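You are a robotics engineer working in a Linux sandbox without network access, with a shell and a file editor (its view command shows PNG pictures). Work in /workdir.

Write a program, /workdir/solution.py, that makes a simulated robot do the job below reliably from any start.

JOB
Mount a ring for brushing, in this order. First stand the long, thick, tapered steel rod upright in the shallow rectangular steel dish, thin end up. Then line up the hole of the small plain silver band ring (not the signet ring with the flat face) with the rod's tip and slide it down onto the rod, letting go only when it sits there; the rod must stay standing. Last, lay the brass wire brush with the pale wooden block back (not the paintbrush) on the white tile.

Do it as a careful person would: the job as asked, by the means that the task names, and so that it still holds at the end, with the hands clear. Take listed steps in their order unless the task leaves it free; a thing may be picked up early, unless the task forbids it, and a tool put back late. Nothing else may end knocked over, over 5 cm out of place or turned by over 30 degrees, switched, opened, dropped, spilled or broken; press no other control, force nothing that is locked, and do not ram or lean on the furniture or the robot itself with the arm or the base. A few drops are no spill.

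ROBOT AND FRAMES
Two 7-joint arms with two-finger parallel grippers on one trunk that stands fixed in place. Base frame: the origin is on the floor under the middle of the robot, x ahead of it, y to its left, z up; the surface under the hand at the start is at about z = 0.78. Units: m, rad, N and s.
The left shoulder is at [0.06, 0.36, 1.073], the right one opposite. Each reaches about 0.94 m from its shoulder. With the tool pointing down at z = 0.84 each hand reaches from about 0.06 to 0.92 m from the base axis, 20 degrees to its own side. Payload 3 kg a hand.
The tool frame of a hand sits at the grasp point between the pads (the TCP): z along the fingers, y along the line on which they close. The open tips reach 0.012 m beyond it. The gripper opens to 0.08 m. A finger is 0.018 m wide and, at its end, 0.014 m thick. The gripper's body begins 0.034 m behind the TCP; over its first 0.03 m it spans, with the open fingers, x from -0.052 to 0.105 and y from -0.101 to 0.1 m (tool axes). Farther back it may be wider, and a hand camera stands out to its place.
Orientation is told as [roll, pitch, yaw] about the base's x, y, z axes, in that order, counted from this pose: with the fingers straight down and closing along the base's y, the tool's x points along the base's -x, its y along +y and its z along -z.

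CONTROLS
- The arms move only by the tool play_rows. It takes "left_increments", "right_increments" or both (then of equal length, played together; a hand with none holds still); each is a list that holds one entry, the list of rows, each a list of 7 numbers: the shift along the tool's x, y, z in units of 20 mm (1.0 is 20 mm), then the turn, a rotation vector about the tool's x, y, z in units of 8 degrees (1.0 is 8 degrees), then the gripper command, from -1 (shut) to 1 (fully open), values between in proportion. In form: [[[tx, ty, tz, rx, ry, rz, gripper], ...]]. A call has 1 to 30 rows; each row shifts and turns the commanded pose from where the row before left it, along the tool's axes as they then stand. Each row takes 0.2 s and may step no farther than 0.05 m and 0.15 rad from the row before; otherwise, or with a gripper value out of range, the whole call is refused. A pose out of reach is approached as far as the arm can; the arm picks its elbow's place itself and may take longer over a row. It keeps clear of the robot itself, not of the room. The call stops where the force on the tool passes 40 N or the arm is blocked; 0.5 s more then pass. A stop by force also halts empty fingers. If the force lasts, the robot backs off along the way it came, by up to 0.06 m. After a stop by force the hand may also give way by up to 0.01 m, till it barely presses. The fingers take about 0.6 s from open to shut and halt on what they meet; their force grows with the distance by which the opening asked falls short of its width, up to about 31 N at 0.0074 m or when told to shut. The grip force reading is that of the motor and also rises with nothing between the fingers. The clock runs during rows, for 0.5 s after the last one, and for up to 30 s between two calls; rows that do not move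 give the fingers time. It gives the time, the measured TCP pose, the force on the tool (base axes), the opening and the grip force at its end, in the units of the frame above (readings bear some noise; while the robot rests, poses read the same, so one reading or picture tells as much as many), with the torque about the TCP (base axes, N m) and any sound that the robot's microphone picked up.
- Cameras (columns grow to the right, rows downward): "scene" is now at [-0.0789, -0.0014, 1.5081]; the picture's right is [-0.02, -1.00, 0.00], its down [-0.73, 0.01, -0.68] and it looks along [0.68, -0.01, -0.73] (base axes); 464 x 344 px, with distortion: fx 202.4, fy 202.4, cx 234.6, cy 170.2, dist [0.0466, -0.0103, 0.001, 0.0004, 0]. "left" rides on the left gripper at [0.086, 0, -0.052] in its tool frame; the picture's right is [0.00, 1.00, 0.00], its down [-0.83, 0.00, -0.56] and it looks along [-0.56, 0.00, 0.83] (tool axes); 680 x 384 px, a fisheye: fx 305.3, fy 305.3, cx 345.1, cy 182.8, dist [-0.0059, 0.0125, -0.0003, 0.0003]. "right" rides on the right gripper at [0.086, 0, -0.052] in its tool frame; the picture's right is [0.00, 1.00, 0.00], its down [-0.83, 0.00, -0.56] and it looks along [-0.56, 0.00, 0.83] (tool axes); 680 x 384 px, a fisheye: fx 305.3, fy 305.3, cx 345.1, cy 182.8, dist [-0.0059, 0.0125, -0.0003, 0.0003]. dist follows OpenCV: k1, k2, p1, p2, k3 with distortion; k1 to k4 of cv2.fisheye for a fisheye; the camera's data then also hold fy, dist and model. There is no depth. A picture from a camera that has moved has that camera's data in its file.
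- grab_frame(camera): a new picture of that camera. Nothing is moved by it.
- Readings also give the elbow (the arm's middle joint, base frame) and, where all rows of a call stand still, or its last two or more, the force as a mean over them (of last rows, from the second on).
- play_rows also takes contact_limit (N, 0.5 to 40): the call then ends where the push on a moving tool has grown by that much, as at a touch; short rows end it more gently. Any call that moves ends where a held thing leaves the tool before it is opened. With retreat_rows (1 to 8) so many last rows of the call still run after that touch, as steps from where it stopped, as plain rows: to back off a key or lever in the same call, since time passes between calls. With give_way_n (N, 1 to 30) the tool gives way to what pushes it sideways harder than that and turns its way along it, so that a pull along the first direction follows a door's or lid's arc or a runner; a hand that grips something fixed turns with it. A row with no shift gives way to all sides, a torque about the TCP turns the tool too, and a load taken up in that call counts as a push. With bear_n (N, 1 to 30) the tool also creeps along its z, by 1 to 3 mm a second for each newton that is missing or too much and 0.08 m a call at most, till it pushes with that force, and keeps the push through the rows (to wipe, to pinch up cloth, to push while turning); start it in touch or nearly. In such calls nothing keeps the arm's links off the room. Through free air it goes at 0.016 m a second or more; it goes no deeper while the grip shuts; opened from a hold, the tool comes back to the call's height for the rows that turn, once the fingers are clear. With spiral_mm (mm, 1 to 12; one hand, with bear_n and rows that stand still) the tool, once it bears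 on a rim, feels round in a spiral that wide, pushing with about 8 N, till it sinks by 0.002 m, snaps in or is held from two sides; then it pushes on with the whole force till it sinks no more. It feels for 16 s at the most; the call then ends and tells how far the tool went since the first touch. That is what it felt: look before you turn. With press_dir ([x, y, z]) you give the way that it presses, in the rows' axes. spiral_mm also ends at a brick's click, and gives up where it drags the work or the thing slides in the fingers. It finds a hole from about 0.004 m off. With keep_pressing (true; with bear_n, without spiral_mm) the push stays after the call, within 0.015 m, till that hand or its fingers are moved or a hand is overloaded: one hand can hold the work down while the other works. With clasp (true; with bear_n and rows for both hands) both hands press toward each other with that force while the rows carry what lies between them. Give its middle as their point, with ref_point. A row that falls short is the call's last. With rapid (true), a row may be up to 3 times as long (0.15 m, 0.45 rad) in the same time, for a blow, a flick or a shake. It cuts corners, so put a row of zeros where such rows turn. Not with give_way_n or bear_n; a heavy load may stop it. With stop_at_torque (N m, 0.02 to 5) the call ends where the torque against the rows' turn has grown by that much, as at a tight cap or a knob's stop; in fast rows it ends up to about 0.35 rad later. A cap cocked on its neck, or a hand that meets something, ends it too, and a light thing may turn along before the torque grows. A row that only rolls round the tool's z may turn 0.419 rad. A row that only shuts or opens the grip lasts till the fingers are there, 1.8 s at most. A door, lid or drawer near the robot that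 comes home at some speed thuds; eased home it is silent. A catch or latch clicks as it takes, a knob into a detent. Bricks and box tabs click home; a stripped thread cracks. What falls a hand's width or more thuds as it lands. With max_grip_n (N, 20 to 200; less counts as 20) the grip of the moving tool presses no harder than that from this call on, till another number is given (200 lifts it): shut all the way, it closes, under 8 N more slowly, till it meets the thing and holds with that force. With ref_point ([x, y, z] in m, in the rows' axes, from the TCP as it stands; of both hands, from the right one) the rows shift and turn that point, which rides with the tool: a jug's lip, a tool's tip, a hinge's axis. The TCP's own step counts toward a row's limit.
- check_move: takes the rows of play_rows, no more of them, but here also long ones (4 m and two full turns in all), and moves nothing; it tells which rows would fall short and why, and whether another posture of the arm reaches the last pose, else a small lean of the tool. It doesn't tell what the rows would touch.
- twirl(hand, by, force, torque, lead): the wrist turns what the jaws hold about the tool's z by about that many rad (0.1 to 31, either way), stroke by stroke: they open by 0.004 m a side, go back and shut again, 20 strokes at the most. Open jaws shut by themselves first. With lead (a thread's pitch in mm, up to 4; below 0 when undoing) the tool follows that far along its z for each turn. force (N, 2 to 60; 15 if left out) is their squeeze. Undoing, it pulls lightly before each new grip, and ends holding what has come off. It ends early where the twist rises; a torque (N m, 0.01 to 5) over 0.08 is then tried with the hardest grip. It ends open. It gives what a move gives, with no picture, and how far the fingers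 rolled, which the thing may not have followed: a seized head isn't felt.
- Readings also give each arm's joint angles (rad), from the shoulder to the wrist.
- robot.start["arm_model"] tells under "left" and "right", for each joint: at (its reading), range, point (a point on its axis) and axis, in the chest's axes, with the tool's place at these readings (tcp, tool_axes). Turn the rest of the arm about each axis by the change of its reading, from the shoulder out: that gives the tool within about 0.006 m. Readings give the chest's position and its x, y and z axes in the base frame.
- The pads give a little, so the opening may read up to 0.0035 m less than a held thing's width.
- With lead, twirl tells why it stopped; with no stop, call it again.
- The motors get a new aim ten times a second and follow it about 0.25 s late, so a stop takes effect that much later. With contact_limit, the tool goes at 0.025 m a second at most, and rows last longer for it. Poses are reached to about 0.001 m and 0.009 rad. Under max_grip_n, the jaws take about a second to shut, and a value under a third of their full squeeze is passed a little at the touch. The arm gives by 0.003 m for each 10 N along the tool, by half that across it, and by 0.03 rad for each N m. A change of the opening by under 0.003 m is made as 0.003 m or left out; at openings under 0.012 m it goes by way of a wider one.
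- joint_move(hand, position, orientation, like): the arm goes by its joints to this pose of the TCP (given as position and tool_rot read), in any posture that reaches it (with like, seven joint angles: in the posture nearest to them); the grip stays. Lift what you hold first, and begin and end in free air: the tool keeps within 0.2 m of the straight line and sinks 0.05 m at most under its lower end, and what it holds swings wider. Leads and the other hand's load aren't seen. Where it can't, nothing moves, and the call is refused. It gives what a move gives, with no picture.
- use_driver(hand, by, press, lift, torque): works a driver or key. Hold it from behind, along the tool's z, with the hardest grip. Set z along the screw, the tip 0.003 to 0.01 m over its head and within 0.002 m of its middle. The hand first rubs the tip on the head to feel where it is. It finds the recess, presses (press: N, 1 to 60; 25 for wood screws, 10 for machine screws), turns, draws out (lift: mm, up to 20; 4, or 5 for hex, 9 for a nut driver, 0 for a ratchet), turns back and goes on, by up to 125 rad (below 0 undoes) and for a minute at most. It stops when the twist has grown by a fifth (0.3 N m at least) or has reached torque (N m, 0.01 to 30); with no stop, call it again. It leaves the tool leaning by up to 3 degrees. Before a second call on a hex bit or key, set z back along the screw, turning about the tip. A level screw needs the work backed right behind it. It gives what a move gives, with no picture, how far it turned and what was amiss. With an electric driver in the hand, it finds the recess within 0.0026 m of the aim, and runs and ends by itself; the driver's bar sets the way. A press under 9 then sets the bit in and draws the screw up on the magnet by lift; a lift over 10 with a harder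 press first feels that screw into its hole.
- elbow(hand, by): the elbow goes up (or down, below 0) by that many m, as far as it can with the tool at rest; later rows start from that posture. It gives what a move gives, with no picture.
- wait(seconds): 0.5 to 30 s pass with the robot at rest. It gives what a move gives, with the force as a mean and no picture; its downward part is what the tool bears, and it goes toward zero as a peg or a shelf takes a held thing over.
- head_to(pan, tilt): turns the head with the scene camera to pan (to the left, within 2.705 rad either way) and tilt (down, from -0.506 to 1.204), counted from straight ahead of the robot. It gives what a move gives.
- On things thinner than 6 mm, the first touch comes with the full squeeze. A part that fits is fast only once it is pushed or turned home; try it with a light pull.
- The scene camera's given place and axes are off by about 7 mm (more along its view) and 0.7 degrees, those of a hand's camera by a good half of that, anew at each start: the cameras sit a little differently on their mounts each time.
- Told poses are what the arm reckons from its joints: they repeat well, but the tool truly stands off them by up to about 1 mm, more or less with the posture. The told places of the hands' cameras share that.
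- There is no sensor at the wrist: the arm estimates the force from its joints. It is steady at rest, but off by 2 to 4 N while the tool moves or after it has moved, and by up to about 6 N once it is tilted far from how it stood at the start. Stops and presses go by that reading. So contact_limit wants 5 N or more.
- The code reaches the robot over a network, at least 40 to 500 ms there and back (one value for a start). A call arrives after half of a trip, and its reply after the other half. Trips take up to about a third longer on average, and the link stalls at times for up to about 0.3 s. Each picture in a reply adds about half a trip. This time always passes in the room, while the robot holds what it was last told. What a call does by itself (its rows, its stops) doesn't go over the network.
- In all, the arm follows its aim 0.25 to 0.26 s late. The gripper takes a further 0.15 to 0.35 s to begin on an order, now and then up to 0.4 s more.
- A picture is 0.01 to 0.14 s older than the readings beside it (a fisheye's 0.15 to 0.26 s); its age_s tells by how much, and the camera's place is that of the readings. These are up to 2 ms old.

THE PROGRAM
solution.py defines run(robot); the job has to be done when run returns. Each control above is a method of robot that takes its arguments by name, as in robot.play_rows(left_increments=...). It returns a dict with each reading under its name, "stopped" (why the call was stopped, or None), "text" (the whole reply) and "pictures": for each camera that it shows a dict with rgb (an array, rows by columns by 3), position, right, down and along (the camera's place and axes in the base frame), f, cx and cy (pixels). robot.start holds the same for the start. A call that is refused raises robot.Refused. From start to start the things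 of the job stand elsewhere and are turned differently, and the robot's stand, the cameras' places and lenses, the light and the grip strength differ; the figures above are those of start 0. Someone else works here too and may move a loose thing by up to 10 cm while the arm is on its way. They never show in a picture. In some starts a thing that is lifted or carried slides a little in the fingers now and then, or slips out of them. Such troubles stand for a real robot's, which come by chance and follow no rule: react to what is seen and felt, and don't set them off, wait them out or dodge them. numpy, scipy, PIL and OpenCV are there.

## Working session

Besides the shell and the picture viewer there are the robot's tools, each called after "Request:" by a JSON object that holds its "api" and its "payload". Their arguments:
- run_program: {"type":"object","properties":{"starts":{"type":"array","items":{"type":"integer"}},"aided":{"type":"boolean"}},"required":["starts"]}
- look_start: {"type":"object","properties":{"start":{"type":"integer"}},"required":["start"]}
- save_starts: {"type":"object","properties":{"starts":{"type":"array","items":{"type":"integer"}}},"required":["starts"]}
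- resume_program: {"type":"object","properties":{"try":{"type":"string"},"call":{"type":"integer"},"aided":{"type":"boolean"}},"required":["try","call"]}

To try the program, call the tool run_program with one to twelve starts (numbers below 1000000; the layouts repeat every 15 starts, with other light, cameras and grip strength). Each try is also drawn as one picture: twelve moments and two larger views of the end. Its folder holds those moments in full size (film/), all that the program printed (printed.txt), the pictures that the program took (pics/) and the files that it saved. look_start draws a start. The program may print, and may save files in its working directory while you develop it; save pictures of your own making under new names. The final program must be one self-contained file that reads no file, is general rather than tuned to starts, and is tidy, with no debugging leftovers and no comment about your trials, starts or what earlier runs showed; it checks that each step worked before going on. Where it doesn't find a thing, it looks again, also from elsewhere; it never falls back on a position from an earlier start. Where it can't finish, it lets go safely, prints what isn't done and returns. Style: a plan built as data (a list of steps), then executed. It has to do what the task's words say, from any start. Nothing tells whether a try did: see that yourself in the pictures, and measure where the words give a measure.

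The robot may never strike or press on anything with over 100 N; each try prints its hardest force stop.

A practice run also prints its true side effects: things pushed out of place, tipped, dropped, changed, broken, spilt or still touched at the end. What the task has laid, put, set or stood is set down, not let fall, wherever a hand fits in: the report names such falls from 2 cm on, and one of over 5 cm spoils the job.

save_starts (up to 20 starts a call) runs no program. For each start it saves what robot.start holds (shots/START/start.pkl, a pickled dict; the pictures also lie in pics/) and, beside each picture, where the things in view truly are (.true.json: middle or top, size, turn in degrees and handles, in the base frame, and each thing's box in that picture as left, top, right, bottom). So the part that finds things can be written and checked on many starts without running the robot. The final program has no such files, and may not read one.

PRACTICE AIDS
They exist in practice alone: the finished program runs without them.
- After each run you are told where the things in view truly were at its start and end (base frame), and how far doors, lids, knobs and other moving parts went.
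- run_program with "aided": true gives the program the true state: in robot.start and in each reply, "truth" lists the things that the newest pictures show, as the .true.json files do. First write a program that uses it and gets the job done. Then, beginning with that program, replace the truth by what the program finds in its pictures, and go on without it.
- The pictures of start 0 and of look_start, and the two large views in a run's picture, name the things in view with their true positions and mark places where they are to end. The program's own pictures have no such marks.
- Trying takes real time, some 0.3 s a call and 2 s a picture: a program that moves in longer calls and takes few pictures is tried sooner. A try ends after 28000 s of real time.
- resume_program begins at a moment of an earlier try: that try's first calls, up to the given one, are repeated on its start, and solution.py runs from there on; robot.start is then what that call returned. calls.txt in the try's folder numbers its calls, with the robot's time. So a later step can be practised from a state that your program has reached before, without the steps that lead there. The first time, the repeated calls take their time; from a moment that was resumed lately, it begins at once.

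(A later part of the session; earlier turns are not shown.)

```bash
cd /workdir; ls; ls dev runs | head -120; wc -l src/*.py
```

```text
dev
pics
runs
shots
solution.py
src
start0
tr.py
dev:
base.py
build.sh
cam.py
ed.py
edge.py
head.py
kin.py
lg.sh
lib.py
mont.py
moved.py
off.py
py
rl.py
scen_mix.py
scen_ring.py
scen_rod.py
sidev.py
sm.sh
t_drop.py
t_find.py
t_path.py
t_plan.py
t_prop.py
t_ring.py
tail.py
verdict.py
zring.py

runs:
002_start0
003_start0
004_start0
005_start0
005_start1
006_start4
007_start4
008_start12
008_start4
008_start7
009_start7
010_start7
011_start15
012_start16
012_start17
012_start18
012_start19
012_start20
012_start21
012_start22
012_start23
012_start24
012_start25
012_start26
012_start29
013_start16
014_start0
014_start16
014_start4
015_start30
015_start31
015_start4
015_start7
016_start32
016_start33
016_start35
016_start36
016_start38
016_start39
016_start40
016_start41
017_start38
017_start40
017_start41
017_start42
018_start43
018_start44
018_start45
018_start46
018_start47
019_start48
019_start49
019_start50
019_start51
020_start48
020_start49
020_start50
020_start51
021_start52
021_start53
021_start54
021_start55
022_start56
022_start57
022_start58
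022_start59
  109 src/a_head.py
  135 src/b_view.py
   75 src/c_height.py
  180 src/d_find.py
  181 src/e_fit.py
  143 src/f_arm.py
  108 src/g_hand.py
  441 src/h_job.py
 1372 total
```

```bash
cd /workdir; cat src/a_head.py src/f_arm.py src/g_hand.py
```

```text
"""Mount a ring for brushing: stand the rod in the dish, slide the band ring onto it, lay the brush on the tile."""
from contextlib import suppress
from dataclasses import dataclass

import cv2
import numpy as np
from scipy import fft, ndimage
from scipy.optimize import least_squares
from scipy.spatial.transform import Rotation

TABLE = 0.78
WORK_AREA = (0.18, 0.90, -0.62, 0.60)
TALLEST = 0.17
SIDES = {"right": -1, "left": 1}
UP = np.array([0.0, 0.0, 1.0])
TOOL_DOWN = np.diag([-1.0, 1.0, -1.0])
CAMERA_IN_TOOL = np.array([0.086, 0.0, -0.052])

ROD_LENGTH, ROD_BALANCE, ROD_TAPER = 0.220, 0.105, 0.0375
ROD_GRIP_WIDTH, ROD_GRIP_DEPTH = 0.0197, 0.0048
ROD_PROFILE = ([0.0, 0.0599, 0.0601, ROD_LENGTH], [0.009, 0.009, 0.0115, 0.0055])
DISH_SIZE, DISH_CORNER, DISH_RIM, DISH_FLOOR = (0.110, 0.080), 0.014, 0.018, 0.004
RING_BORE, RING_RIM, RING_OUTSIDE, RING_HEIGHT, RING_SEAT = 0.0067, 0.00745, 0.008, 0.012, 0.025
BRUSH_LENGTH, BRUSH_SECTION = 0.080, (0.022, 0.036)
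TILE_HEIGHT = 0.006


class Setback(Exception):
    """A step did not work out; it may be tried again."""


# ---------------------------------------------------------------- geometry

def unit(v):
    return v / np.linalg.norm(v, axis=-1, keepdims=True)


def heading(angle):
    return np.stack([np.cos(angle), np.sin(angle), np.zeros_like(angle)], -1)


def bearing(v):
    return np.arctan2(v[1], v[0])


def turn(vector):
    return Rotation.from_rotvec(vector).as_matrix()


def frame(z, x):
    """Axes with the given z, and with x as near to the given one as can be."""
    z = unit(z)
    x = unit(x - z * (x @ z))
    return np.column_stack([x, np.cross(z, x), z])


def leaning(azimuth, tilt):
    """Tool axes for fingers that lean from straight down toward the azimuth, which is the camera's side."""
    return frame(np.sin(tilt) * heading(azimuth) - np.cos(tilt) * UP, np.cos(tilt) * heading(azimuth) + np.sin(tilt) * UP)


@dataclass
class Placement:
    """A point of a thing and its axis, in the base frame or, for a held thing, in the tool frame."""
    point: np.ndarray
    axis: np.ndarray

    def moved(self, shift, spin):
        return Placement(self.point + shift, turn(spin) @ self.axis)

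    def gripped_at(self, pose):
        """From the base frame into that of the tool at this pose."""
        return Placement((self.point - pose[0]) @ pose[1], self.axis @ pose[1])

    def seen_from(self, view):
        return view.tool[0] + self.point @ view.tool[1].T, self.axis @ view.tool[1].T

    def brought_to(self, place, azimuth, axis=UP):
        """The pose that brings a held thing's point to the place and its axis along this one, with the camera toward the azimuth."""
        axes = frame(axis, heading(azimuth - np.pi / 2)) @ frame(self.axis, np.array([0.0, 1.0, 0.0])).T
        return place - axes @ self.point, axes


def search(score, start, spread, rounds=12, count=240):
    """The best of a population of guesses that is bred from its best members; score() rates many guesses at once."""
    random = np.random.default_rng(0)
    pool = start + np.array(spread) * random.uniform(-1, 1, (3 * count, len(start)))
    for _ in range(rounds):
        values = score(pool)
        best = pool[np.argsort(-values)[:count // 10]]
        a, b, c = best[random.integers(len(best), size=(3, count))]
        pool = np.vstack([best, a + (b - c) * random.uniform(0, 0.9, a.shape)])
    return best[0], values.max()


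def box_points(x, y, z, spacing):
    """Points over the surface of a box given by its three ranges."""
    ticks = [np.linspace(a, b, max(2, int(np.ceil(abs(b - a) / spacing)) + 1)) for a, b in (x, y, z)]
    grid = np.stack(np.meshgrid(*ticks, indexing="ij"), -1)
    shell = np.ones(grid.shape[:3], bool)
    shell[1:-1, 1:-1, 1:-1] = False
    return grid[shell]


def finger_boxes(opening):
    """The fingers and their carriers as boxes in the tool frame."""
    half = opening / 2
    return [((-0.009, 0.009), (side * (half + a), side * (half + b)), z) for side in (-1, 1)
            for a, b, z in ((0.0, 0.014, (-0.006, 0.012)), (0.003, 0.021, (-0.02, -0.006)), (0.0, 0.027, (-0.034, -0.02)))]


# ---------------------------------------------------------------- reach and clearance

class Terrain:
    """The heights of what stands on the table. Beyond its sides, where nothing is seen, they count as tall."""
    grid = Grid(WORK_AREA, 0.002)

    def __init__(self, heights):
        self.heights, self.widened = heights, {}

    def height(self, points, margin=0.0):
        """The greatest height within the margin of each point."""
        if margin not in self.widened:
            disc = cv2.getStructuringElement(cv2.MORPH_ELLIPSE, (2 * round(margin / self.grid.cell) + 1,) * 2)
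            self.widened[margin] = np.pad(np.pad(cv2.dilate(self.heights, disc), ((1, 1), (0, 0))), ((0, 0), (1, 1)), constant_values=TALLEST)
        index = [np.clip(np.rint(i).astype(int) + 1, 0, n + 1) for i, n in zip(self.grid.index(points), self.grid.shape)]
        return self.widened[margin][tuple(index)]

    def room(self, points, margin):
        """How far the lowest of each set of points is above the things around it."""
        return (points[..., 2] - TABLE - self.height(points, margin)).min(-1)

    def painted(self, points, radius, height):
        """A copy in which a round-ended stroke through the points has this height."""
        heights = self.heights.copy()
        corners = np.int32(np.rint(self.grid.index(np.array([points[0], *points]))[::-1]).T)
        cv2.polylines(heights, [corners.copy()], False, height, round(2 * radius / self.grid.cell))
        return Terrain(heights)


def finger_points(opening):
    return np.vstack([box_points(*box, 0.005) for box in finger_boxes(opening)])


BODY_POINTS = np.vstack([box_points(*box, 0.012) for box in (
    ((-0.024, 0.024), (-0.101, 0.101), (-0.09, -0.034)), ((-0.052, -0.024), (-0.02, 0.02), (-0.085, -0.047)),
    ((0.024, 0.1), (-0.02, 0.02), (-0.075, -0.05)), ((0.1, 0.115), (-0.02, 0.02), (-0.085, -0.066)), ((-0.04, 0.04), (-0.04, 0.04), (-0.16, -0.09)))])


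def placed(points, position, axes):
    """Tool-frame points in the base frame, for one pose or many."""
    return position[..., None, :] + points @ np.swapaxes(axes, -1, -2)


class Arm:
    """The kinematics of one arm, for many postures at once."""
    SEEDS = np.array([[0.3 - swivel, 0.3, swivel, 2.0, q5, 0.9, q7] for swivel in (0.0, -0.7, 0.7) for q5 in (-1.3, 0.0, 1.3) for q7 in (-2.8, -0.8, 1.2)
                      if swivel == 0 or q5 == 0])

    def __init__(self, start, side):
        model, chest, origin = start["arm_model"][side], np.array(start["chest axes"]).T, np.array(start["chest position"])
        self.rest = np.array(model["at"])
        self.low, self.high = np.array(model["range"]).T
        self.pivots = np.array(model["point"]) @ chest.T + origin
        self.axes = unit(np.array(model["axis"]) @ chest.T)
        self.tcp = chest @ model["tcp"] + origin
        self.tool = Rotation.from_matrix(chest @ np.array(model["tool_axes"]).T).as_matrix()
        self.columns = np.array([np.array(start["arm_model"][s]["point"][0]) @ chest.T + origin for s in SIDES] + [origin - (0.1, 0, 0)])

    def forward(self, joints):
        """The tool's position and axes, and each joint's pivot and axis."""
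        rotation, shift = np.tile(np.eye(3), (len(joints), 1, 1)), np.zeros((len(joints), 3))
        pivots, axes = np.zeros((2, len(joints), 7, 3))
        for i, (pivot, axis) in enumerate(zip(self.pivots, self.axes)):
            pivots[:, i], axes[:, i] = rotation @ pivot + shift, rotation @ axis
            rotation = rotation @ turn((joints[:, i:i + 1] - self.rest[i]) * axis)
            shift = pivots[:, i] - rotation @ pivot
        return rotation @ self.tcp + shift, rotation @ self.tool, pivots, axes

    def solve(self, position, axes, seeds, rounds=40):
        """Postures near the seeds that reach the poses (the positions alone, without axes), and which of them do."""
        joints, low, high = np.array(seeds, float), self.low + 0.08, self.high - 0.08
        for _ in range(rounds):
            at, tool, pivots, spins = self.forward(joints)
            error, slopes = position - at, np.cross(spins, at[:, None] - pivots)
            if axes is not None:
                error = np.hstack([error, 0.3 * Rotation.from_matrix(axes @ np.swapaxes(tool, 1, 2)).as_rotvec()])
                slopes = np.concatenate([slopes, 0.3 * spins], 2)
            for _ in range(2):
                square = np.swapaxes(slopes, 1, 2) @ slopes + 4e-4 * np.eye(error.shape[1])
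                change = (slopes @ np.linalg.solve(square, error[..., None]))[..., 0]
                slopes = slopes * ~((joints <= low) & (change < 0) | (joints >= high) & (change > 0))[..., None]
            joints = np.clip(joints + change / np.maximum(1, np.abs(change).max(1, keepdims=True) / 0.35), low, high)
        return joints, np.linalg.norm(error, axis=1) < 0.001

    def room(self, joints, terrain):
        """How far the forearm and wrist keep above the things on the table, and from the robot's own columns."""
        _, tool, pivots, _ = self.forward(joints)
        spine = [pivots[:, 3] + share * (pivots[:, 4] - pivots[:, 3]) for share in np.linspace(0, 1, 7)]
        spine = np.stack(spine + [pivots[:, 6] + offset * tool[..., 2] for offset in (0.0, -0.05, -0.1, -0.15)], 1)
        apart = np.linalg.norm((spine[:, 6:, None] - self.columns)[..., :2], axis=-1).min((1, 2))
        return np.minimum(terrain.room(spine, 0.08) - 0.06, apart - 0.16)

    def ease(self, joints):
        """How comfortable postures are: away from limits, from the stretched arm and the aligned wrist, with the elbow up."""
        slack = np.minimum(joints - self.low, self.high - joints).min(1)
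        elbow = self.forward(joints)[2][:, 3, 2] - self.pivots[0, 2]
        return 2 * (np.minimum(slack, 0.45) + np.minimum(joints[:, 3] - 0.45, 0.6) / 2 + np.minimum(np.abs(joints[:, 5]), 0.4) + np.minimum(elbow, 0.25)) - 2.8


def crowding(terrain, position, axes, opening):
    """How cramped the hand is at these poses, from 0 to 1, and whether it would surely run into something."""
    fingers, body = placed(finger_points(opening), position, axes), placed(BODY_POINTS, position, axes)
    depths = [np.clip(np.maximum(-terrain.room(fingers, margin), 0.002 + margin - terrain.room(body, 0.002 + 2 * margin)) / 0.007, 0, 1)
              for margin in (0.0, 0.002, 0.004, 0.008)]
    return np.tensordot([0.5, 0.25, 0.15, 0.1], depths, 1), depths[0] == 1


@dataclass
class Route:
    """Poses that a hand passes on straight lines, from a posture that it travels to."""
    poses: list
    merit: float = 0.0
    detail: object = None
    hand: object = None
    posture: np.ndarray = None


def best_route(hand, routes, terrain, opening):
    """The route, with its posture, that is clearest and easiest for the hand; None if it can follow none."""
    positions, axes = (np.array([[pose[k] for pose in route.poses] for route in routes]) for k in (0, 1))
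    cramped, blocked = (values.max(1) for values in crowding(terrain, positions, axes, opening))
    seeds = np.vstack([hand.arm.SEEDS, hand.joints])
    which = np.repeat(np.flatnonzero(~blocked), len(seeds))
    if not len(which):
        return None
    joints = np.tile(seeds, (len(which) // len(seeds), 1))
    merit = np.array([route.merit for route in routes])[which] - 8 * cramped[which]
    ease = np.full(len(which), np.inf)
    for k in range(positions.shape[1]):
        moved, reached = hand.arm.solve(positions[which, k], axes[which, k], joints, 15 if k else 40)
        if k == 0:
            first = joints = moved
        room = hand.arm.room(moved, terrain)
        keep = reached & (room > 0) & (np.abs(moved - joints).max(1) < 0.8)
        ease = np.minimum(ease, hand.arm.ease(moved) + 20 * np.minimum(room - 0.04, 0))
        which, first, joints, merit, ease = (values[keep] for values in (which, first, moved, merit, ease))
        if not len(which):
            return None
    merit = merit + ease - 0.03 * np.abs(first - hand.joints).sum(1) - sum(np.abs(first - posture).max(1) < 0.3 for posture in hand.mishaps)
    best = merit.argmax()
    return Route(routes[which[best]].poses, merit[best], routes[which[best]].detail, hand, first[best])


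# ---------------------------------------------------------------- moving a hand

class Hand:
    """One arm with its gripper and camera. Rows count from the pose last asked for, which is kept as the aim."""

    def __init__(self, robot, side):
        self.robot, self.side, self.arm = robot, side, Arm(robot.start, side)
        self.mount, self.opening, self.mishaps = np.zeros(6), 0.08, []
        self.load, self.least_width = None, 0.0
        self.note(robot.start)
        self.aim = self.pose

    def note(self, reply):
        self.pose = np.array(reply[f"{self.side}_position"]), Rotation.from_euler("xyz", reply[f"{self.side}_tool_rot"]).as_matrix() @ TOOL_DOWN
        self.joints, self.width = np.array(reply[f"{self.side}_joint angles"]), reply[f"{self.side}_gripper_width"]

    def settle_up(self, reply, may_touch=False):
        """Takes in the reply to a move; tells whether a touch ended it, and raises if anything else went wrong."""
        self.note(reply)
        astray = np.linalg.norm(self.pose[0] - self.aim[0]) > 0.005 or Rotation.from_matrix(self.pose[1].T @ self.aim[1]).magnitude() > 0.05
        if reply["stopped"] or astray:
            self.aim = self.pose
        if self.load is not None and (self.width < self.least_width or "left the tool" in (reply["stopped"] or "")):
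            self.load = None
            raise Setback("the thing slipped out of the fingers")
        if (reply["stopped"] or astray) and not may_touch:
            raise Setback(reply["stopped"] or "the hand fell short of its aim")
        return bool(reply["stopped"] or astray)

    def play(self, rows, **options):
        rows = [[*map(float, row), self.opening / 0.04 - 1] for row in rows]
        return self.robot.play_rows(**{f"{self.side}_increments": [rows]}, **options)

    def move(self, position, axes=None, step=0.025, touch=None):
        """Goes on a straight line; with touch (N), it stops at a contact and tells so."""
        start, start_axes = self.aim
        spin = np.zeros(3) if axes is None else Rotation.from_matrix(start_axes.T @ axes).as_rotvec()
        count = int(max(1, np.ceil(np.linalg.norm(position - start) / step), np.ceil(np.linalg.norm(spin) / 0.08)))
        rows = [np.append((position - start) @ start_axes @ turn(spin * i / count) / 0.02, spin / np.radians(8)) / count for i in range(count)]
        for last in reversed(range(count, 0, -30)):
            self.aim = start + (position - start) * last / count, start_axes @ turn(spin * last / count)
            if self.settle_up(self.play(rows[:last][-30:], **({"contact_limit": touch} if touch else {})), bool(touch)):
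                return True
        return False

    def shift(self, offset, **options):
        return self.move(self.aim[0] + offset, **options)

    def grip(self, opening):
        self.opening = opening
        if opening > 0:
            self.load = None
        self.settle_up(self.play([np.zeros(6)] * 2))

    def look(self):
        self.settle_up(self.robot.wait(seconds=0.5))
        return View(self.robot.grab_frame(camera=self.side)["pictures"][self.side], self.mount, self.pose, self.width)

    def look_from(self, poses):
        views = []
        for pose in poses:
            self.move(*pose)
            views.append(self.look())
        return views

    def path_to(self, posture, terrain):
        """The lowest clear way to a posture: the place to rise to, and the postures to pass from there. With a load, the strides are short."""
        ends = np.array([self.joints, posture])
        places, axes = self.arm.forward(ends)[:2]
        points = np.vstack([BODY_POINTS, finger_points(self.opening)[::3]] + ([] if self.load is None else [self.load]))
        stride = np.inf if self.load is None else 0.08
        for level in places[:, 2].min() + np.arange(0, 0.45, 0.015):
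            floor = (-np.inf, -np.inf, level)
            moved, reached = self.arm.solve(np.maximum(places, floor), axes, ends)
            ends[reached], places[reached] = moved[reached], np.maximum(places, floor)[reached]
            count = int(max(np.abs(ends[1] - ends[0]).max() / 0.7, np.linalg.norm(places[1] - places[0]) / stride)) + 2
            stops, passed = self.arm.solve(np.linspace(*places, count), None, np.linspace(*ends, count))
            fine = np.vstack([np.linspace(a, b, 12) for a, b in zip(stops, stops[1:])])
            at, tool = self.arm.forward(fine)[:2]
            if passed.all() and terrain.room(placed(points, at, tool), 0.025).min() > 0.018 and self.arm.room(fine, terrain).min() > -0.012:
                return places[0], stops[1:]
        raise Setback("there is no clear way for the arm")

    def travel(self, route, terrain):
        """Goes up, across by the joints, and down to the route's first pose."""
        start, stops = self.path_to(route.posture, terrain)
        if start[2] > self.pose[0][2] + 0.008:
            self.shift((start[2] - self.pose[0][2]) * UP)
        for joints, position, axes in zip(stops, *self.arm.forward(stops)[:2]):
            orientation = Rotation.from_matrix(axes @ TOOL_DOWN).as_euler("xyz")
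            reply = self.robot.joint_move(hand=self.side, position=position.tolist(), orientation=orientation.tolist(), like=joints.tolist())
            self.aim = position, axes
            self.settle_up(reply)
        self.move(*route.poses[0])

    def home_in(self, position, axes):
        """Comes straight down to a pose; what the arm is off by sideways is made up for in a new descent."""
        aim = position
        for _ in range(4):
            self.move(aim + 0.01 * UP, axes, step=0.015)
            self.move(aim, step=0.0015)
            self.settle_up(self.robot.wait(seconds=0.5))
            error = (position - self.pose[0]) * (1, 1, 0)
            if np.linalg.norm(error) < 0.0003:
                break
            aim = aim + error
```

```bash
cd /workdir; cat src/h_job.py
```

```text
# ---------------------------------------------------------------- the job

# Camera places over one half of the table: x, distance to the side, azimuth of the camera's side of the tool, tilt.
LOOKOUTS = [(0.46, 0.14, 2.84, 0.3), (0.45, 0.40, 3.64, 0.3), (0.28, 0.33, 3.34, 0.5), (0.28, 0.08, 2.34, 0.5), (0.38, 0.22, 1.57, 0.5),
            (0.44, 0.02, 0.54, 0.5), (0.63, 0.06, -0.06, 0.55), (0.64, 0.28, 0.44, 0.55), (0.60, 0.22, 1.54, 0.5)]
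AZIMUTHS = np.radians(np.arange(0, 360, 10))


class Job:
    """The hands, and what is known of the bench."""

    def __init__(self, robot):
        self.robot, self.hands = robot, [Hand(robot, side) for side in SIDES]
        self.terrain = Terrain(np.full(Terrain.grid.shape, TALLEST, np.float32))
        self.calibrated = self.surveyed = self.ring_mounted = self.brush_set_down = False
        self.surveys = self.setbacks = 0
        self.rod = self.tip = self.dish = self.ring = self.brush = self.tile = self.tile_shape = None
        self.route = self.held = self.taken = None

    @property
    def obstacles(self):
        return self.terrain if self.tip is None else self.terrain.painted([self.tip], 0.02, float(self.tip[2] - TABLE))

    def go(self, route):
        """Brings a hand to the start of its route, with the other one out of the way."""
        if route is None:
            raise Setback("the place is out of reach or too cramped")
        self.route = route
        for hand in self.hands:
            if hand is not route.hand:
                self.park(hand)
        route.hand.travel(route, self.obstacles)
        return route

    def park(self, hand):
        if not is_parked(hand):
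            hand.travel(best_route(hand, [Route([parking(hand)])], self.obstacles, hand.opening), self.obstacles)

    def view_from(self, hand, camera, azimuth, tilt):
        """A picture from about this camera place, or None if the hand cannot get there."""
        routes = []
        for rise in (0.0, 0.05, 0.1):
            for swing in (0.0, -0.5, 0.5):
                axes = leaning(azimuth + swing, tilt)
                position = camera + rise * UP - axes @ CAMERA_IN_TOOL
                if self.obstacles.room(placed(np.vstack([BODY_POINTS, finger_points(0.08)]), position, axes), 0.04) > 0.04:
                    routes.append(Route([(position, axes)], -40 * rise - 4 * abs(swing)))
        with suppress(Setback):
            self.go(best_route(hand, routes, self.obstacles, hand.opening) if routes else None)
            return hand.look()

    def choose(self, takes, gives, opening):
        """The best way to take a thing, for a hand that can also bring it where it belongs."""
        options = [best_route(hand, [route for route in takes if route.detail == detail], self.obstacles, opening)
                   for hand in self.hands for detail in {route.detail for route in takes}]
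        best, best_merit = None, -np.inf
        for take in sorted(filter(None, options), key=lambda route: -route.merit):
            give = take.merit > best_merit and best_route(take.hand, gives(take.detail), self.terrain, opening)
            if give and take.merit + 0.5 * give.merit > best_merit:
                best, best_merit = take, take.merit + 0.5 * give.merit
        return best

    def pick(self, pose, widths, least_width, held, outline_points):
        """Comes down on a thing, shuts the fingers, checks by their opening that they have it, and lifts it."""
        hand = self.route.hand
        hand.move(*stack(pose, 0.02)[0])
        if hand.move(*pose, step=0.002, touch=8):
            raise Setback("the fingers met something on the way down")
        hand.grip(0.0)
        if not widths[0] < hand.width < widths[1]:
            raise Setback("the fingers did not close on the thing")
        self.taken, self.held = hand.pose, held.gripped_at(hand.pose)
        hand.load, hand.least_width = (outline_points - hand.pose[0]) @ hand.pose[1], least_width
        hand.shift(0.025 * UP, step=0.005)


def parking(hand):
    sign = SIDES[hand.side]
    return np.array([0.30, sign * 0.60, 1.15]), leaning(np.pi + sign * 0.7, 0.0)


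def is_parked(hand):
    return np.linalg.norm(hand.pose[0] - parking(hand)[0]) < 0.02


def need(**things):
    for name, thing in things.items():
        if thing is None:
            raise Setback(f"the {name} is not to be seen")


def stack(pose, *rises):
    return [(pose[0] + rise * UP, pose[1]) for rise in rises]


def offset_from(thing, point):
    """How far a point is from the middle of a thing, along it and across it."""
    return np.abs((point - thing.place) @ heading(thing.yaw + np.array([0, np.pi / 2])).T)


def survey(job):
    """Looks over the bench with both hand cameras, each time from other places, and finds the things and what stands in the way."""
    views, shift = [], min(job.surveys, 1) * 0.03 * heading(2.4 * job.surveys)
    job.surveys += 1
    for hand in job.hands:
        sign = SIDES[hand.side]
        hand.grip(0.08)
        views += filter(None, [job.view_from(hand, shift + (x, sign * y, 1.12), sign * azimuth, tilt) for x, y, azimuth, tilt in LOOKOUTS])
    job.calibrated = job.calibrated or calibrate(views)
    if not job.calibrated or len(views) < len(LOOKOUTS):
        raise Setback("the pictures do not cover the table")
    take_stock(job, views)


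def take_stock(job, views):
    job.terrain = Terrain(measure_heights(views, Terrain.grid))
    job.dish = locate(DISH, views, WORK_AREA)
    job.tip = None if job.tip is None else find_standing_rod(views, job.tip)
    job.rod = find_lying_rod(views, job.terrain) if job.tip is None else Placement(job.tip - (ROD_LENGTH - ROD_BALANCE) * UP, UP)
    job.ring_mounted = job.tip is not None and (job.ring_mounted or ring_on_rod(views, job.tip) > 0.08)
    job.ring = None if job.ring_mounted else locate(RING, views, WORK_AREA)
    job.tile = locate(job.tile_shape, views, WORK_AREA) if job.tile_shape else find_tile(views, job.dish)
    job.tile_shape = job.tile_shape or job.tile and job.tile.shape
    job.brush = locate_any(BRUSHES, views, WORK_AREA) or job.tile and locate_any(BRUSHES_ON_TILE, views, around(job.tile.place, 0.05))
    job.surveyed = True


# ---------------------------------------------------------------- the rod

def rod_stands(job):
    return job.tip is not None and (job.dish is None or all(offset_from(job.dish, job.tip) < np.array(DISH_SIZE) / 2))


def rod_grip(rod, lean, along):
    """The rod is taken at its point of balance or that far along from it, with the camera toward its thin end."""
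    axes = leaning(bearing(rod.axis), -lean)
    return np.maximum(rod.point + along * rod.axis, (-np.inf, -np.inf, TABLE + ROD.height)) - ROD_GRIP_DEPTH * axes[:, 2], axes


def rod_points(rod):
    return rod.point + (np.linspace(0, ROD_LENGTH, 12)[:, None] - ROD_BALANCE) * rod.axis


def rod_pose(held, foot, azimuth, slope=np.pi / 2):
    """The pose that holds the rod's thick end at the foot, with the rod rising from there toward the azimuth."""
    axis = np.cos(slope) * heading(azimuth) + np.sin(slope) * UP
    return held.brought_to(foot + ROD_BALANCE * axis, azimuth, axis)


def floor_of(dish):
    return np.append(dish.place[:2], TABLE + DISH_FLOOR)


def rim_of(dish):
    rim = outline(*DISH_SIZE, DISH_CORNER, -0.002)[0] * np.exp(1j * dish.yaw)
    return dish.place[:2] + np.column_stack([rim.real, rim.imag])


def rod_routes(job, held):
    """Ways to tip the rod up low over bare table beside the dish, stand it in the dish and draw back."""
    routes = []
    for azimuth in AZIMUTHS:
        back, side = -heading(azimuth), heading(azimuth + np.pi / 2)
        feet = floor_of(job.dish) + [0.03 * UP, 0 * UP, 0.09 * back, 0.12 * back + 0.1 * UP]
        for foot in feet[0] + 0.1 * back + np.outer((-0.12, 0.12), side):
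            clutter = job.terrain.height(foot - np.outer(np.linspace(0, ROD_LENGTH, 12), back), 0.04).max()
            poses = [rod_pose(held, foot, azimuth, slope) for slope in (0.0, 0.5, 1.0)] + [rod_pose(held, place, azimuth) for place in feet]
            routes.append(Route(poses, -20 * np.sqrt(clutter) - 2 * np.linalg.norm(poses[0][0] - job.rod.point), azimuth))
    return routes


def take_rod(job):
    need(rod=job.rod, dish=job.dish)
    (take_lying_rod if job.tip is None else take_standing_rod)(job)


def take_standing_rod(job):
    """A rod that has come to stand outside the dish is taken from the side."""
    grips = [(job.rod.point - ROD_GRIP_DEPTH * axes[:, 2], axes) for axes in (leaning(azimuth, 1.4) for azimuth in AZIMUTHS)]
    takes = [Route([(position - 0.12 * axes[:, 2], axes), (position, axes)]) for position, axes in grips]
    route = job.go(job.choose(takes, lambda _: rod_routes(job, job.rod.gripped_at(grips[0])), 0.08))
    job.tip = None
    job.pick(route.poses[1], ROD_GRIP_WIDTH + np.array([-0.0015, 0.0015]), 0.008, job.rod, rod_points(job.rod))


def take_lying_rod(job):
    rod, opening = job.rod, 0.034
    job.terrain = job.terrain.painted(rod_points(rod), 0.024, 0.0).painted(rim_of(job.dish), 0.002, DISH_RIM)
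    takes = [Route(stack(rod_grip(rod, lean, along), 0.12, 0.0), 4 * (lean - 0.2) - 50 * abs(along), (lean, along))
             for lean in (0.2, 0.1, 0.0) for along in (0.0, 0.018, -0.03, 0.036, 0.054)]
    route = job.go(job.choose(takes, lambda way: rod_routes(job, rod.gripped_at(rod_grip(rod, *way))), opening))
    hand = route.hand
    views = [hand.look()]
    hand.grip(opening)
    hand.move(*stack(route.poses[1], 0.035)[0])
    seen, score = fit_lying_rod(views + [hand.look()], rod, [0, 0.004, 0, 0, 0.05])
    if score < 0.2 + 30 * np.linalg.norm(seen.point - rod.point) or seen.axis @ rod.axis < 0.99:
        raise Setback("the rod is no longer where it was")
    widths = ROD_GRIP_WIDTH - 2 * ROD_TAPER * route.detail[1] + np.array([-0.0015, 0.0015])
    job.pick(rod_grip(seen, *route.detail), widths, 0.008, seen, rod_points(seen))


def stand_rod(job):
    hand = job.route.hand
    route = job.go(best_route(hand, rod_routes(job, job.held), job.terrain, 0.07))
    hand.move(*route.poses[1])
    views = hand.look_from(route.poses[2:3])
    job.dish = locate(DISH, views, around(job.dish.place, 0.12))
    need(dish=job.dish)
    foot, azimuth, held = floor_of(job.dish), route.detail, fit_held_rod(views[0], job.held, hand.width)
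    for _ in range(4):
        hand.move(*rod_pose(held, foot + 0.028 * UP, azimuth))
        if not hand.move(*rod_pose(held, foot - 0.012 * UP, azimuth), step=0.0015, touch=6):
            raise Setback("the rod found no floor")
        view = hand.look()
        held = fit_held_rod(view, job.held, hand.width)
        balance, axis = held.seen_from(view)
        if np.arccos(axis[2]) < 0.03:
            break
        hand.shift(0.02 * UP, step=0.01)
    else:
        raise Setback("the rod does not stay upright in the fingers")
    if balance[2] - ROD_BALANCE > foot[2] + 0.009:
        raise Setback("the rod came down on something above the floor of the dish")
    job.tip = np.append(balance[:2], foot[2] + ROD_LENGTH)
    hand.grip(0.03)
    hand.grip(0.07)
    hand.shift(-0.09 * heading(azimuth), step=0.012)
    views = [hand.look()]
    hand.shift(-0.03 * heading(azimuth) + 0.1 * UP)
    views.append(hand.look())
    job.dish = locate(DISH, views, around(foot, 0.12))
    need(dish=job.dish)
    if fit_standing_rod(views, job.tip, 0.004)[1] < 0.45 or not rod_stands(job):
        raise Setback("the rod is not standing in the dish")


# ---------------------------------------------------------------- the ring

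def ring_grip(ring, azimuth, tilt):
    """The fingers lean, so that the camera can see through the ring, and end just above the table."""
    return np.append(ring.place[:2], TABLE + 0.012 * np.cos(tilt) + 0.009 * np.sin(tilt) + 0.0017), leaning(azimuth, tilt)


def ring_routes(job, held):
    """Ways to come up to the rod low, look at its tip from both sides, lower the ring onto it and draw back."""
    routes = []
    for azimuth in AZIMUTHS:
        position, axes = held.brought_to(job.tip, azimuth)
        back = -heading(azimuth)
        for side in np.outer((-0.06, 0.06), heading(azimuth + np.pi / 2)):
            looks = np.array([0.05 * back + side, 0.075 * back, 0.05 * back - side]) + 0.02 * UP
            offsets = (0.12 * back + side - 0.17 * UP, *looks, -RING_SEAT * UP, 0.06 * back - RING_SEAT * UP)
            routes.append(Route([(position + offset, axes) for offset in offsets], -4 * np.linalg.norm(position + offsets[0] - job.ring.place), azimuth))
    return routes


def take_ring(job):
    need(ring=job.ring)
    ring, opening = job.ring, 0.026
    job.terrain = job.terrain.painted([ring.place], 0.013, 0.0)

    def gives(tilt):
        return ring_routes(job, Placement(ring.place - RING_HEIGHT / 2 * UP, UP).gripped_at(ring_grip(ring, 0.0, tilt)))

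    takes = [Route(stack(ring_grip(ring, azimuth, tilt), 0.08, 0.0), 4 * (tilt - 0.78), tilt) for azimuth in AZIMUTHS for tilt in (0.78, 0.6, 0.4)]
    route = job.go(job.choose(takes, gives, opening))
    hand, azimuth = route.hand, bearing(route.poses[0][1][:, 2])
    hand.grip(opening)
    for rise in (0.05, 0.02):
        hand.move(*stack(ring_grip(ring, azimuth, route.detail), rise)[0])
        ring = locate(RING, [hand.look()], around(ring.place, 0.006), 0.6)
        need(ring=ring)
    job.pick(ring_grip(ring, azimuth, route.detail), (0.0135, 0.0175), 0.0133, Placement(ring.place - RING_HEIGHT / 2 * UP, UP), ring.place[None] - RING_HEIGHT * UP)


def line_up_ring(job, ahead, play):
    """Measures the rod's tip and the ring in the same pictures, and brings the ring just above the tip, or that much ahead of it."""
    route, hand = job.route, job.route.hand
    views = hand.look_from(route.poses[1:4])
    tip, score = fit_standing_rod(views, job.tip, 0.008, (0.12, ROD_LENGTH))
    if score < 0.35:
        raise Setback("the rod is no longer where it stood")
    job.tip, job.held = tip, fit_held_ring(views, job.held, play)
    hand.home_in(*job.held.brought_to(tip + ahead * heading(route.detail) + 0.014 * UP, route.detail))


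def mount_ring(job):
    """Lowers the ring till it sits. If it meets the rod's tip instead, that tells how high it is in the fingers."""
    hand, play = job.route.hand, 0.006
    job.go(best_route(hand, ring_routes(job, job.held), job.terrain, 0.05))
    for ahead in (0.0, 0.0, 0.0013, -0.0013, 0.0):
        line_up_ring(job, ahead, play)
        touched = hand.shift(-(RING_SEAT + 0.026) * UP, step=0.0015, touch=5)
        depth = job.tip[2] - (hand.pose[0] + hand.pose[1] @ job.held.point)[2]
        if touched and depth > RING_SEAT - 0.01:
            break
        if depth < 0.005:
            job.held, play = job.held.moved((depth + RING_HEIGHT / 2) * job.held.axis, np.zeros(3)), 0.001
        hand.shift((depth + 0.03) * UP, step=0.004)
    else:
        raise Setback("the ring did not slide down to its seat")
    back = -heading(job.route.detail)
    hand.grip(0.045)
    hand.shift(0.06 * back, step=0.01)
    views = [hand.look()]
    hand.shift(0.02 * back + 0.06 * UP)
    views.append(hand.look())
    job.tip, score = fit_standing_rod(views, job.tip, 0.004)
    job.ring_mounted = score > 0.35 and ring_on_rod(views, job.tip) > 0.3
    if not job.ring_mounted:
        raise Setback("the ring is not sitting on the standing rod")


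# ---------------------------------------------------------------- the brush

def brush_lies(job):
    return bool(job.brush_set_down and job.brush and job.tile) and all(offset_from(job.tile, job.brush.place) < (0.022, 0.015))


def brush_grip(brush, swing, tilt):
    return brush.place - 0.009 * UP, leaning(brush.yaw + swing, tilt)


def brush_routes(tile, held, height):
    return [Route(stack(held.brought_to(tile.place + height * UP, tile.yaw + swing), 0.07, 0.0)) for swing in (0.0, np.pi)]


def take_brush(job):
    """The brush is taken across, whether it stands on its bristles or lies on its side."""
    need(brush=job.brush, tile=job.tile)
    brush, (width, height) = job.brush, job.brush.shape.section
    half, opening = BRUSH_LENGTH / 2 * heading(brush.yaw), width + 0.024
    job.terrain = job.terrain.painted([brush.place - 0.75 * half, brush.place + 0.75 * half], width / 2 + 0.013, 0.0)

    def gives(way):
        return brush_routes(job.tile, Placement(brush.place, UP).gripped_at(brush_grip(brush, *way)), height)

    takes = [Route(stack(brush_grip(brush, swing, tilt), 0.08, 0.0), 0.0, (swing, tilt)) for swing in (0.0, np.pi) for tilt in (0.0, 0.25, 0.5)]
    route = job.go(job.choose(takes, gives, opening))
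    hand = route.hand
    hand.grip(opening)
    hand.shift(-0.03 * UP)
    brush = locate(brush.shape, [hand.look()], around(brush.place, 0.01), 0.45)
    need(brush=brush)
    brush.yaw += np.pi * (np.cos(brush.yaw - job.brush.yaw) < 0)
    job.brush_set_down = False
    job.pick(brush_grip(brush, *route.detail), (width - 0.005, width + 0.006), 0.015, Placement(brush.place, UP), brush.place - height * UP + np.outer((-1, 0, 1), half))


def lay_brush(job):
    hand, (width, height) = job.route.hand, job.brush.shape.section
    for _ in range(3):
        route = job.go(best_route(hand, brush_routes(job.tile, job.held, height), job.obstacles, 0.05))
        tile = locate(job.tile_shape, [hand.look()], around(job.tile.place, 0.12), 0.75)
        need(tile=tile)
        if np.linalg.norm(tile.place - job.tile.place) < 0.006:
            break
        job.tile = tile
    hand.move(*stack(route.poses[1], 0.03)[0])
    if not hand.shift(-0.042 * UP, step=0.0014, touch=6):
        raise Setback("the brush found no floor")
    hand.grip(width + 0.035)
    hand.shift(0.12 * UP)
    job.brush_set_down, job.brush = True, locate_any(BRUSHES_ON_TILE, [hand.look()], around(job.tile.place, 0.02))
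    if not brush_lies(job):
        raise Setback("the brush is not lying on the tile")


# ---------------------------------------------------------------- the plan

def free_hand(job):
    """Sets a held thing down where it was taken, opens the fingers and draws the hand clear. A rod that was let go may be standing there."""
    hand = job.route.hand
    if hand.load is not None:
        with suppress(Setback):
            job.go(best_route(hand, [Route(stack(job.taken, 0.06))], job.obstacles, 0.0))
    if hand.load is not None:
        hand.move(np.append(hand.aim[0][:2], job.taken[0][2] - 0.008), step=0.0015, touch=10)
    if job.tip is None and job.held is not None:
        job.tip = np.append(hand.pose[0][:2], TABLE + DISH_FLOOR + ROD_LENGTH)
    if hand.opening == 0:
        hand.grip(max(0.03, hand.width + 0.02))
    for offset in (-0.04 * hand.aim[1][:, 2], np.clip(1.05 - hand.pose[0][2], 0, 0.15) * UP):
        with suppress(Setback):
            hand.shift(offset)
    job.route = None


def park_hands(job):
    for hand in job.hands:
        job.park(hand)


@dataclass
class Step:
    what: str
    actions: tuple
    is_done: object


TAKING_STOCK = [
    Step("free the hand", (free_hand,), lambda job: job.surveyed or job.route is None),
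    Step("look over the bench", (survey,), lambda job: job.surveyed),
]
WORK = [
    Step("stand the rod in the dish", (take_rod, stand_rod), rod_stands),
    Step("slide the ring onto the rod", (take_ring, mount_ring), lambda job: job.ring_mounted),
    Step("lay the brush on the tile", (take_brush, lay_brush), brush_lies),
]
LEAVING = [Step("draw the hands back", (park_hands,), lambda job: all(map(is_parked, job.hands)))]
PLAN = TAKING_STOCK + WORK + LEAVING
MOST_SETBACKS = 12


def open_steps(job, steps):
    return (step for step in steps if not step.is_done(job))


def attempt(job, step):
    """Carries out a step. A setback reopens the steps that take stock, and the posture in which it came is avoided from then on."""
    try:
        for action in step.actions:
            action(job)
    except (Setback, job.robot.Refused) as trouble:
        print(f"Could not {step.what}: {trouble}")
        job.setbacks, job.surveyed = job.setbacks + 1, False
        if job.route:
            job.route.hand.mishaps.append(job.route.posture)


def run(robot):
    job = Job(robot)
    while job.setbacks < MOST_SETBACKS and (step := next(open_steps(job, PLAN), None)):
        attempt(job, step)
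    for step in open_steps(job, TAKING_STOCK + LEAVING):
        attempt(job, step)
    for step in open_steps(job, PLAN):
        print("Not done:", step.what)
```

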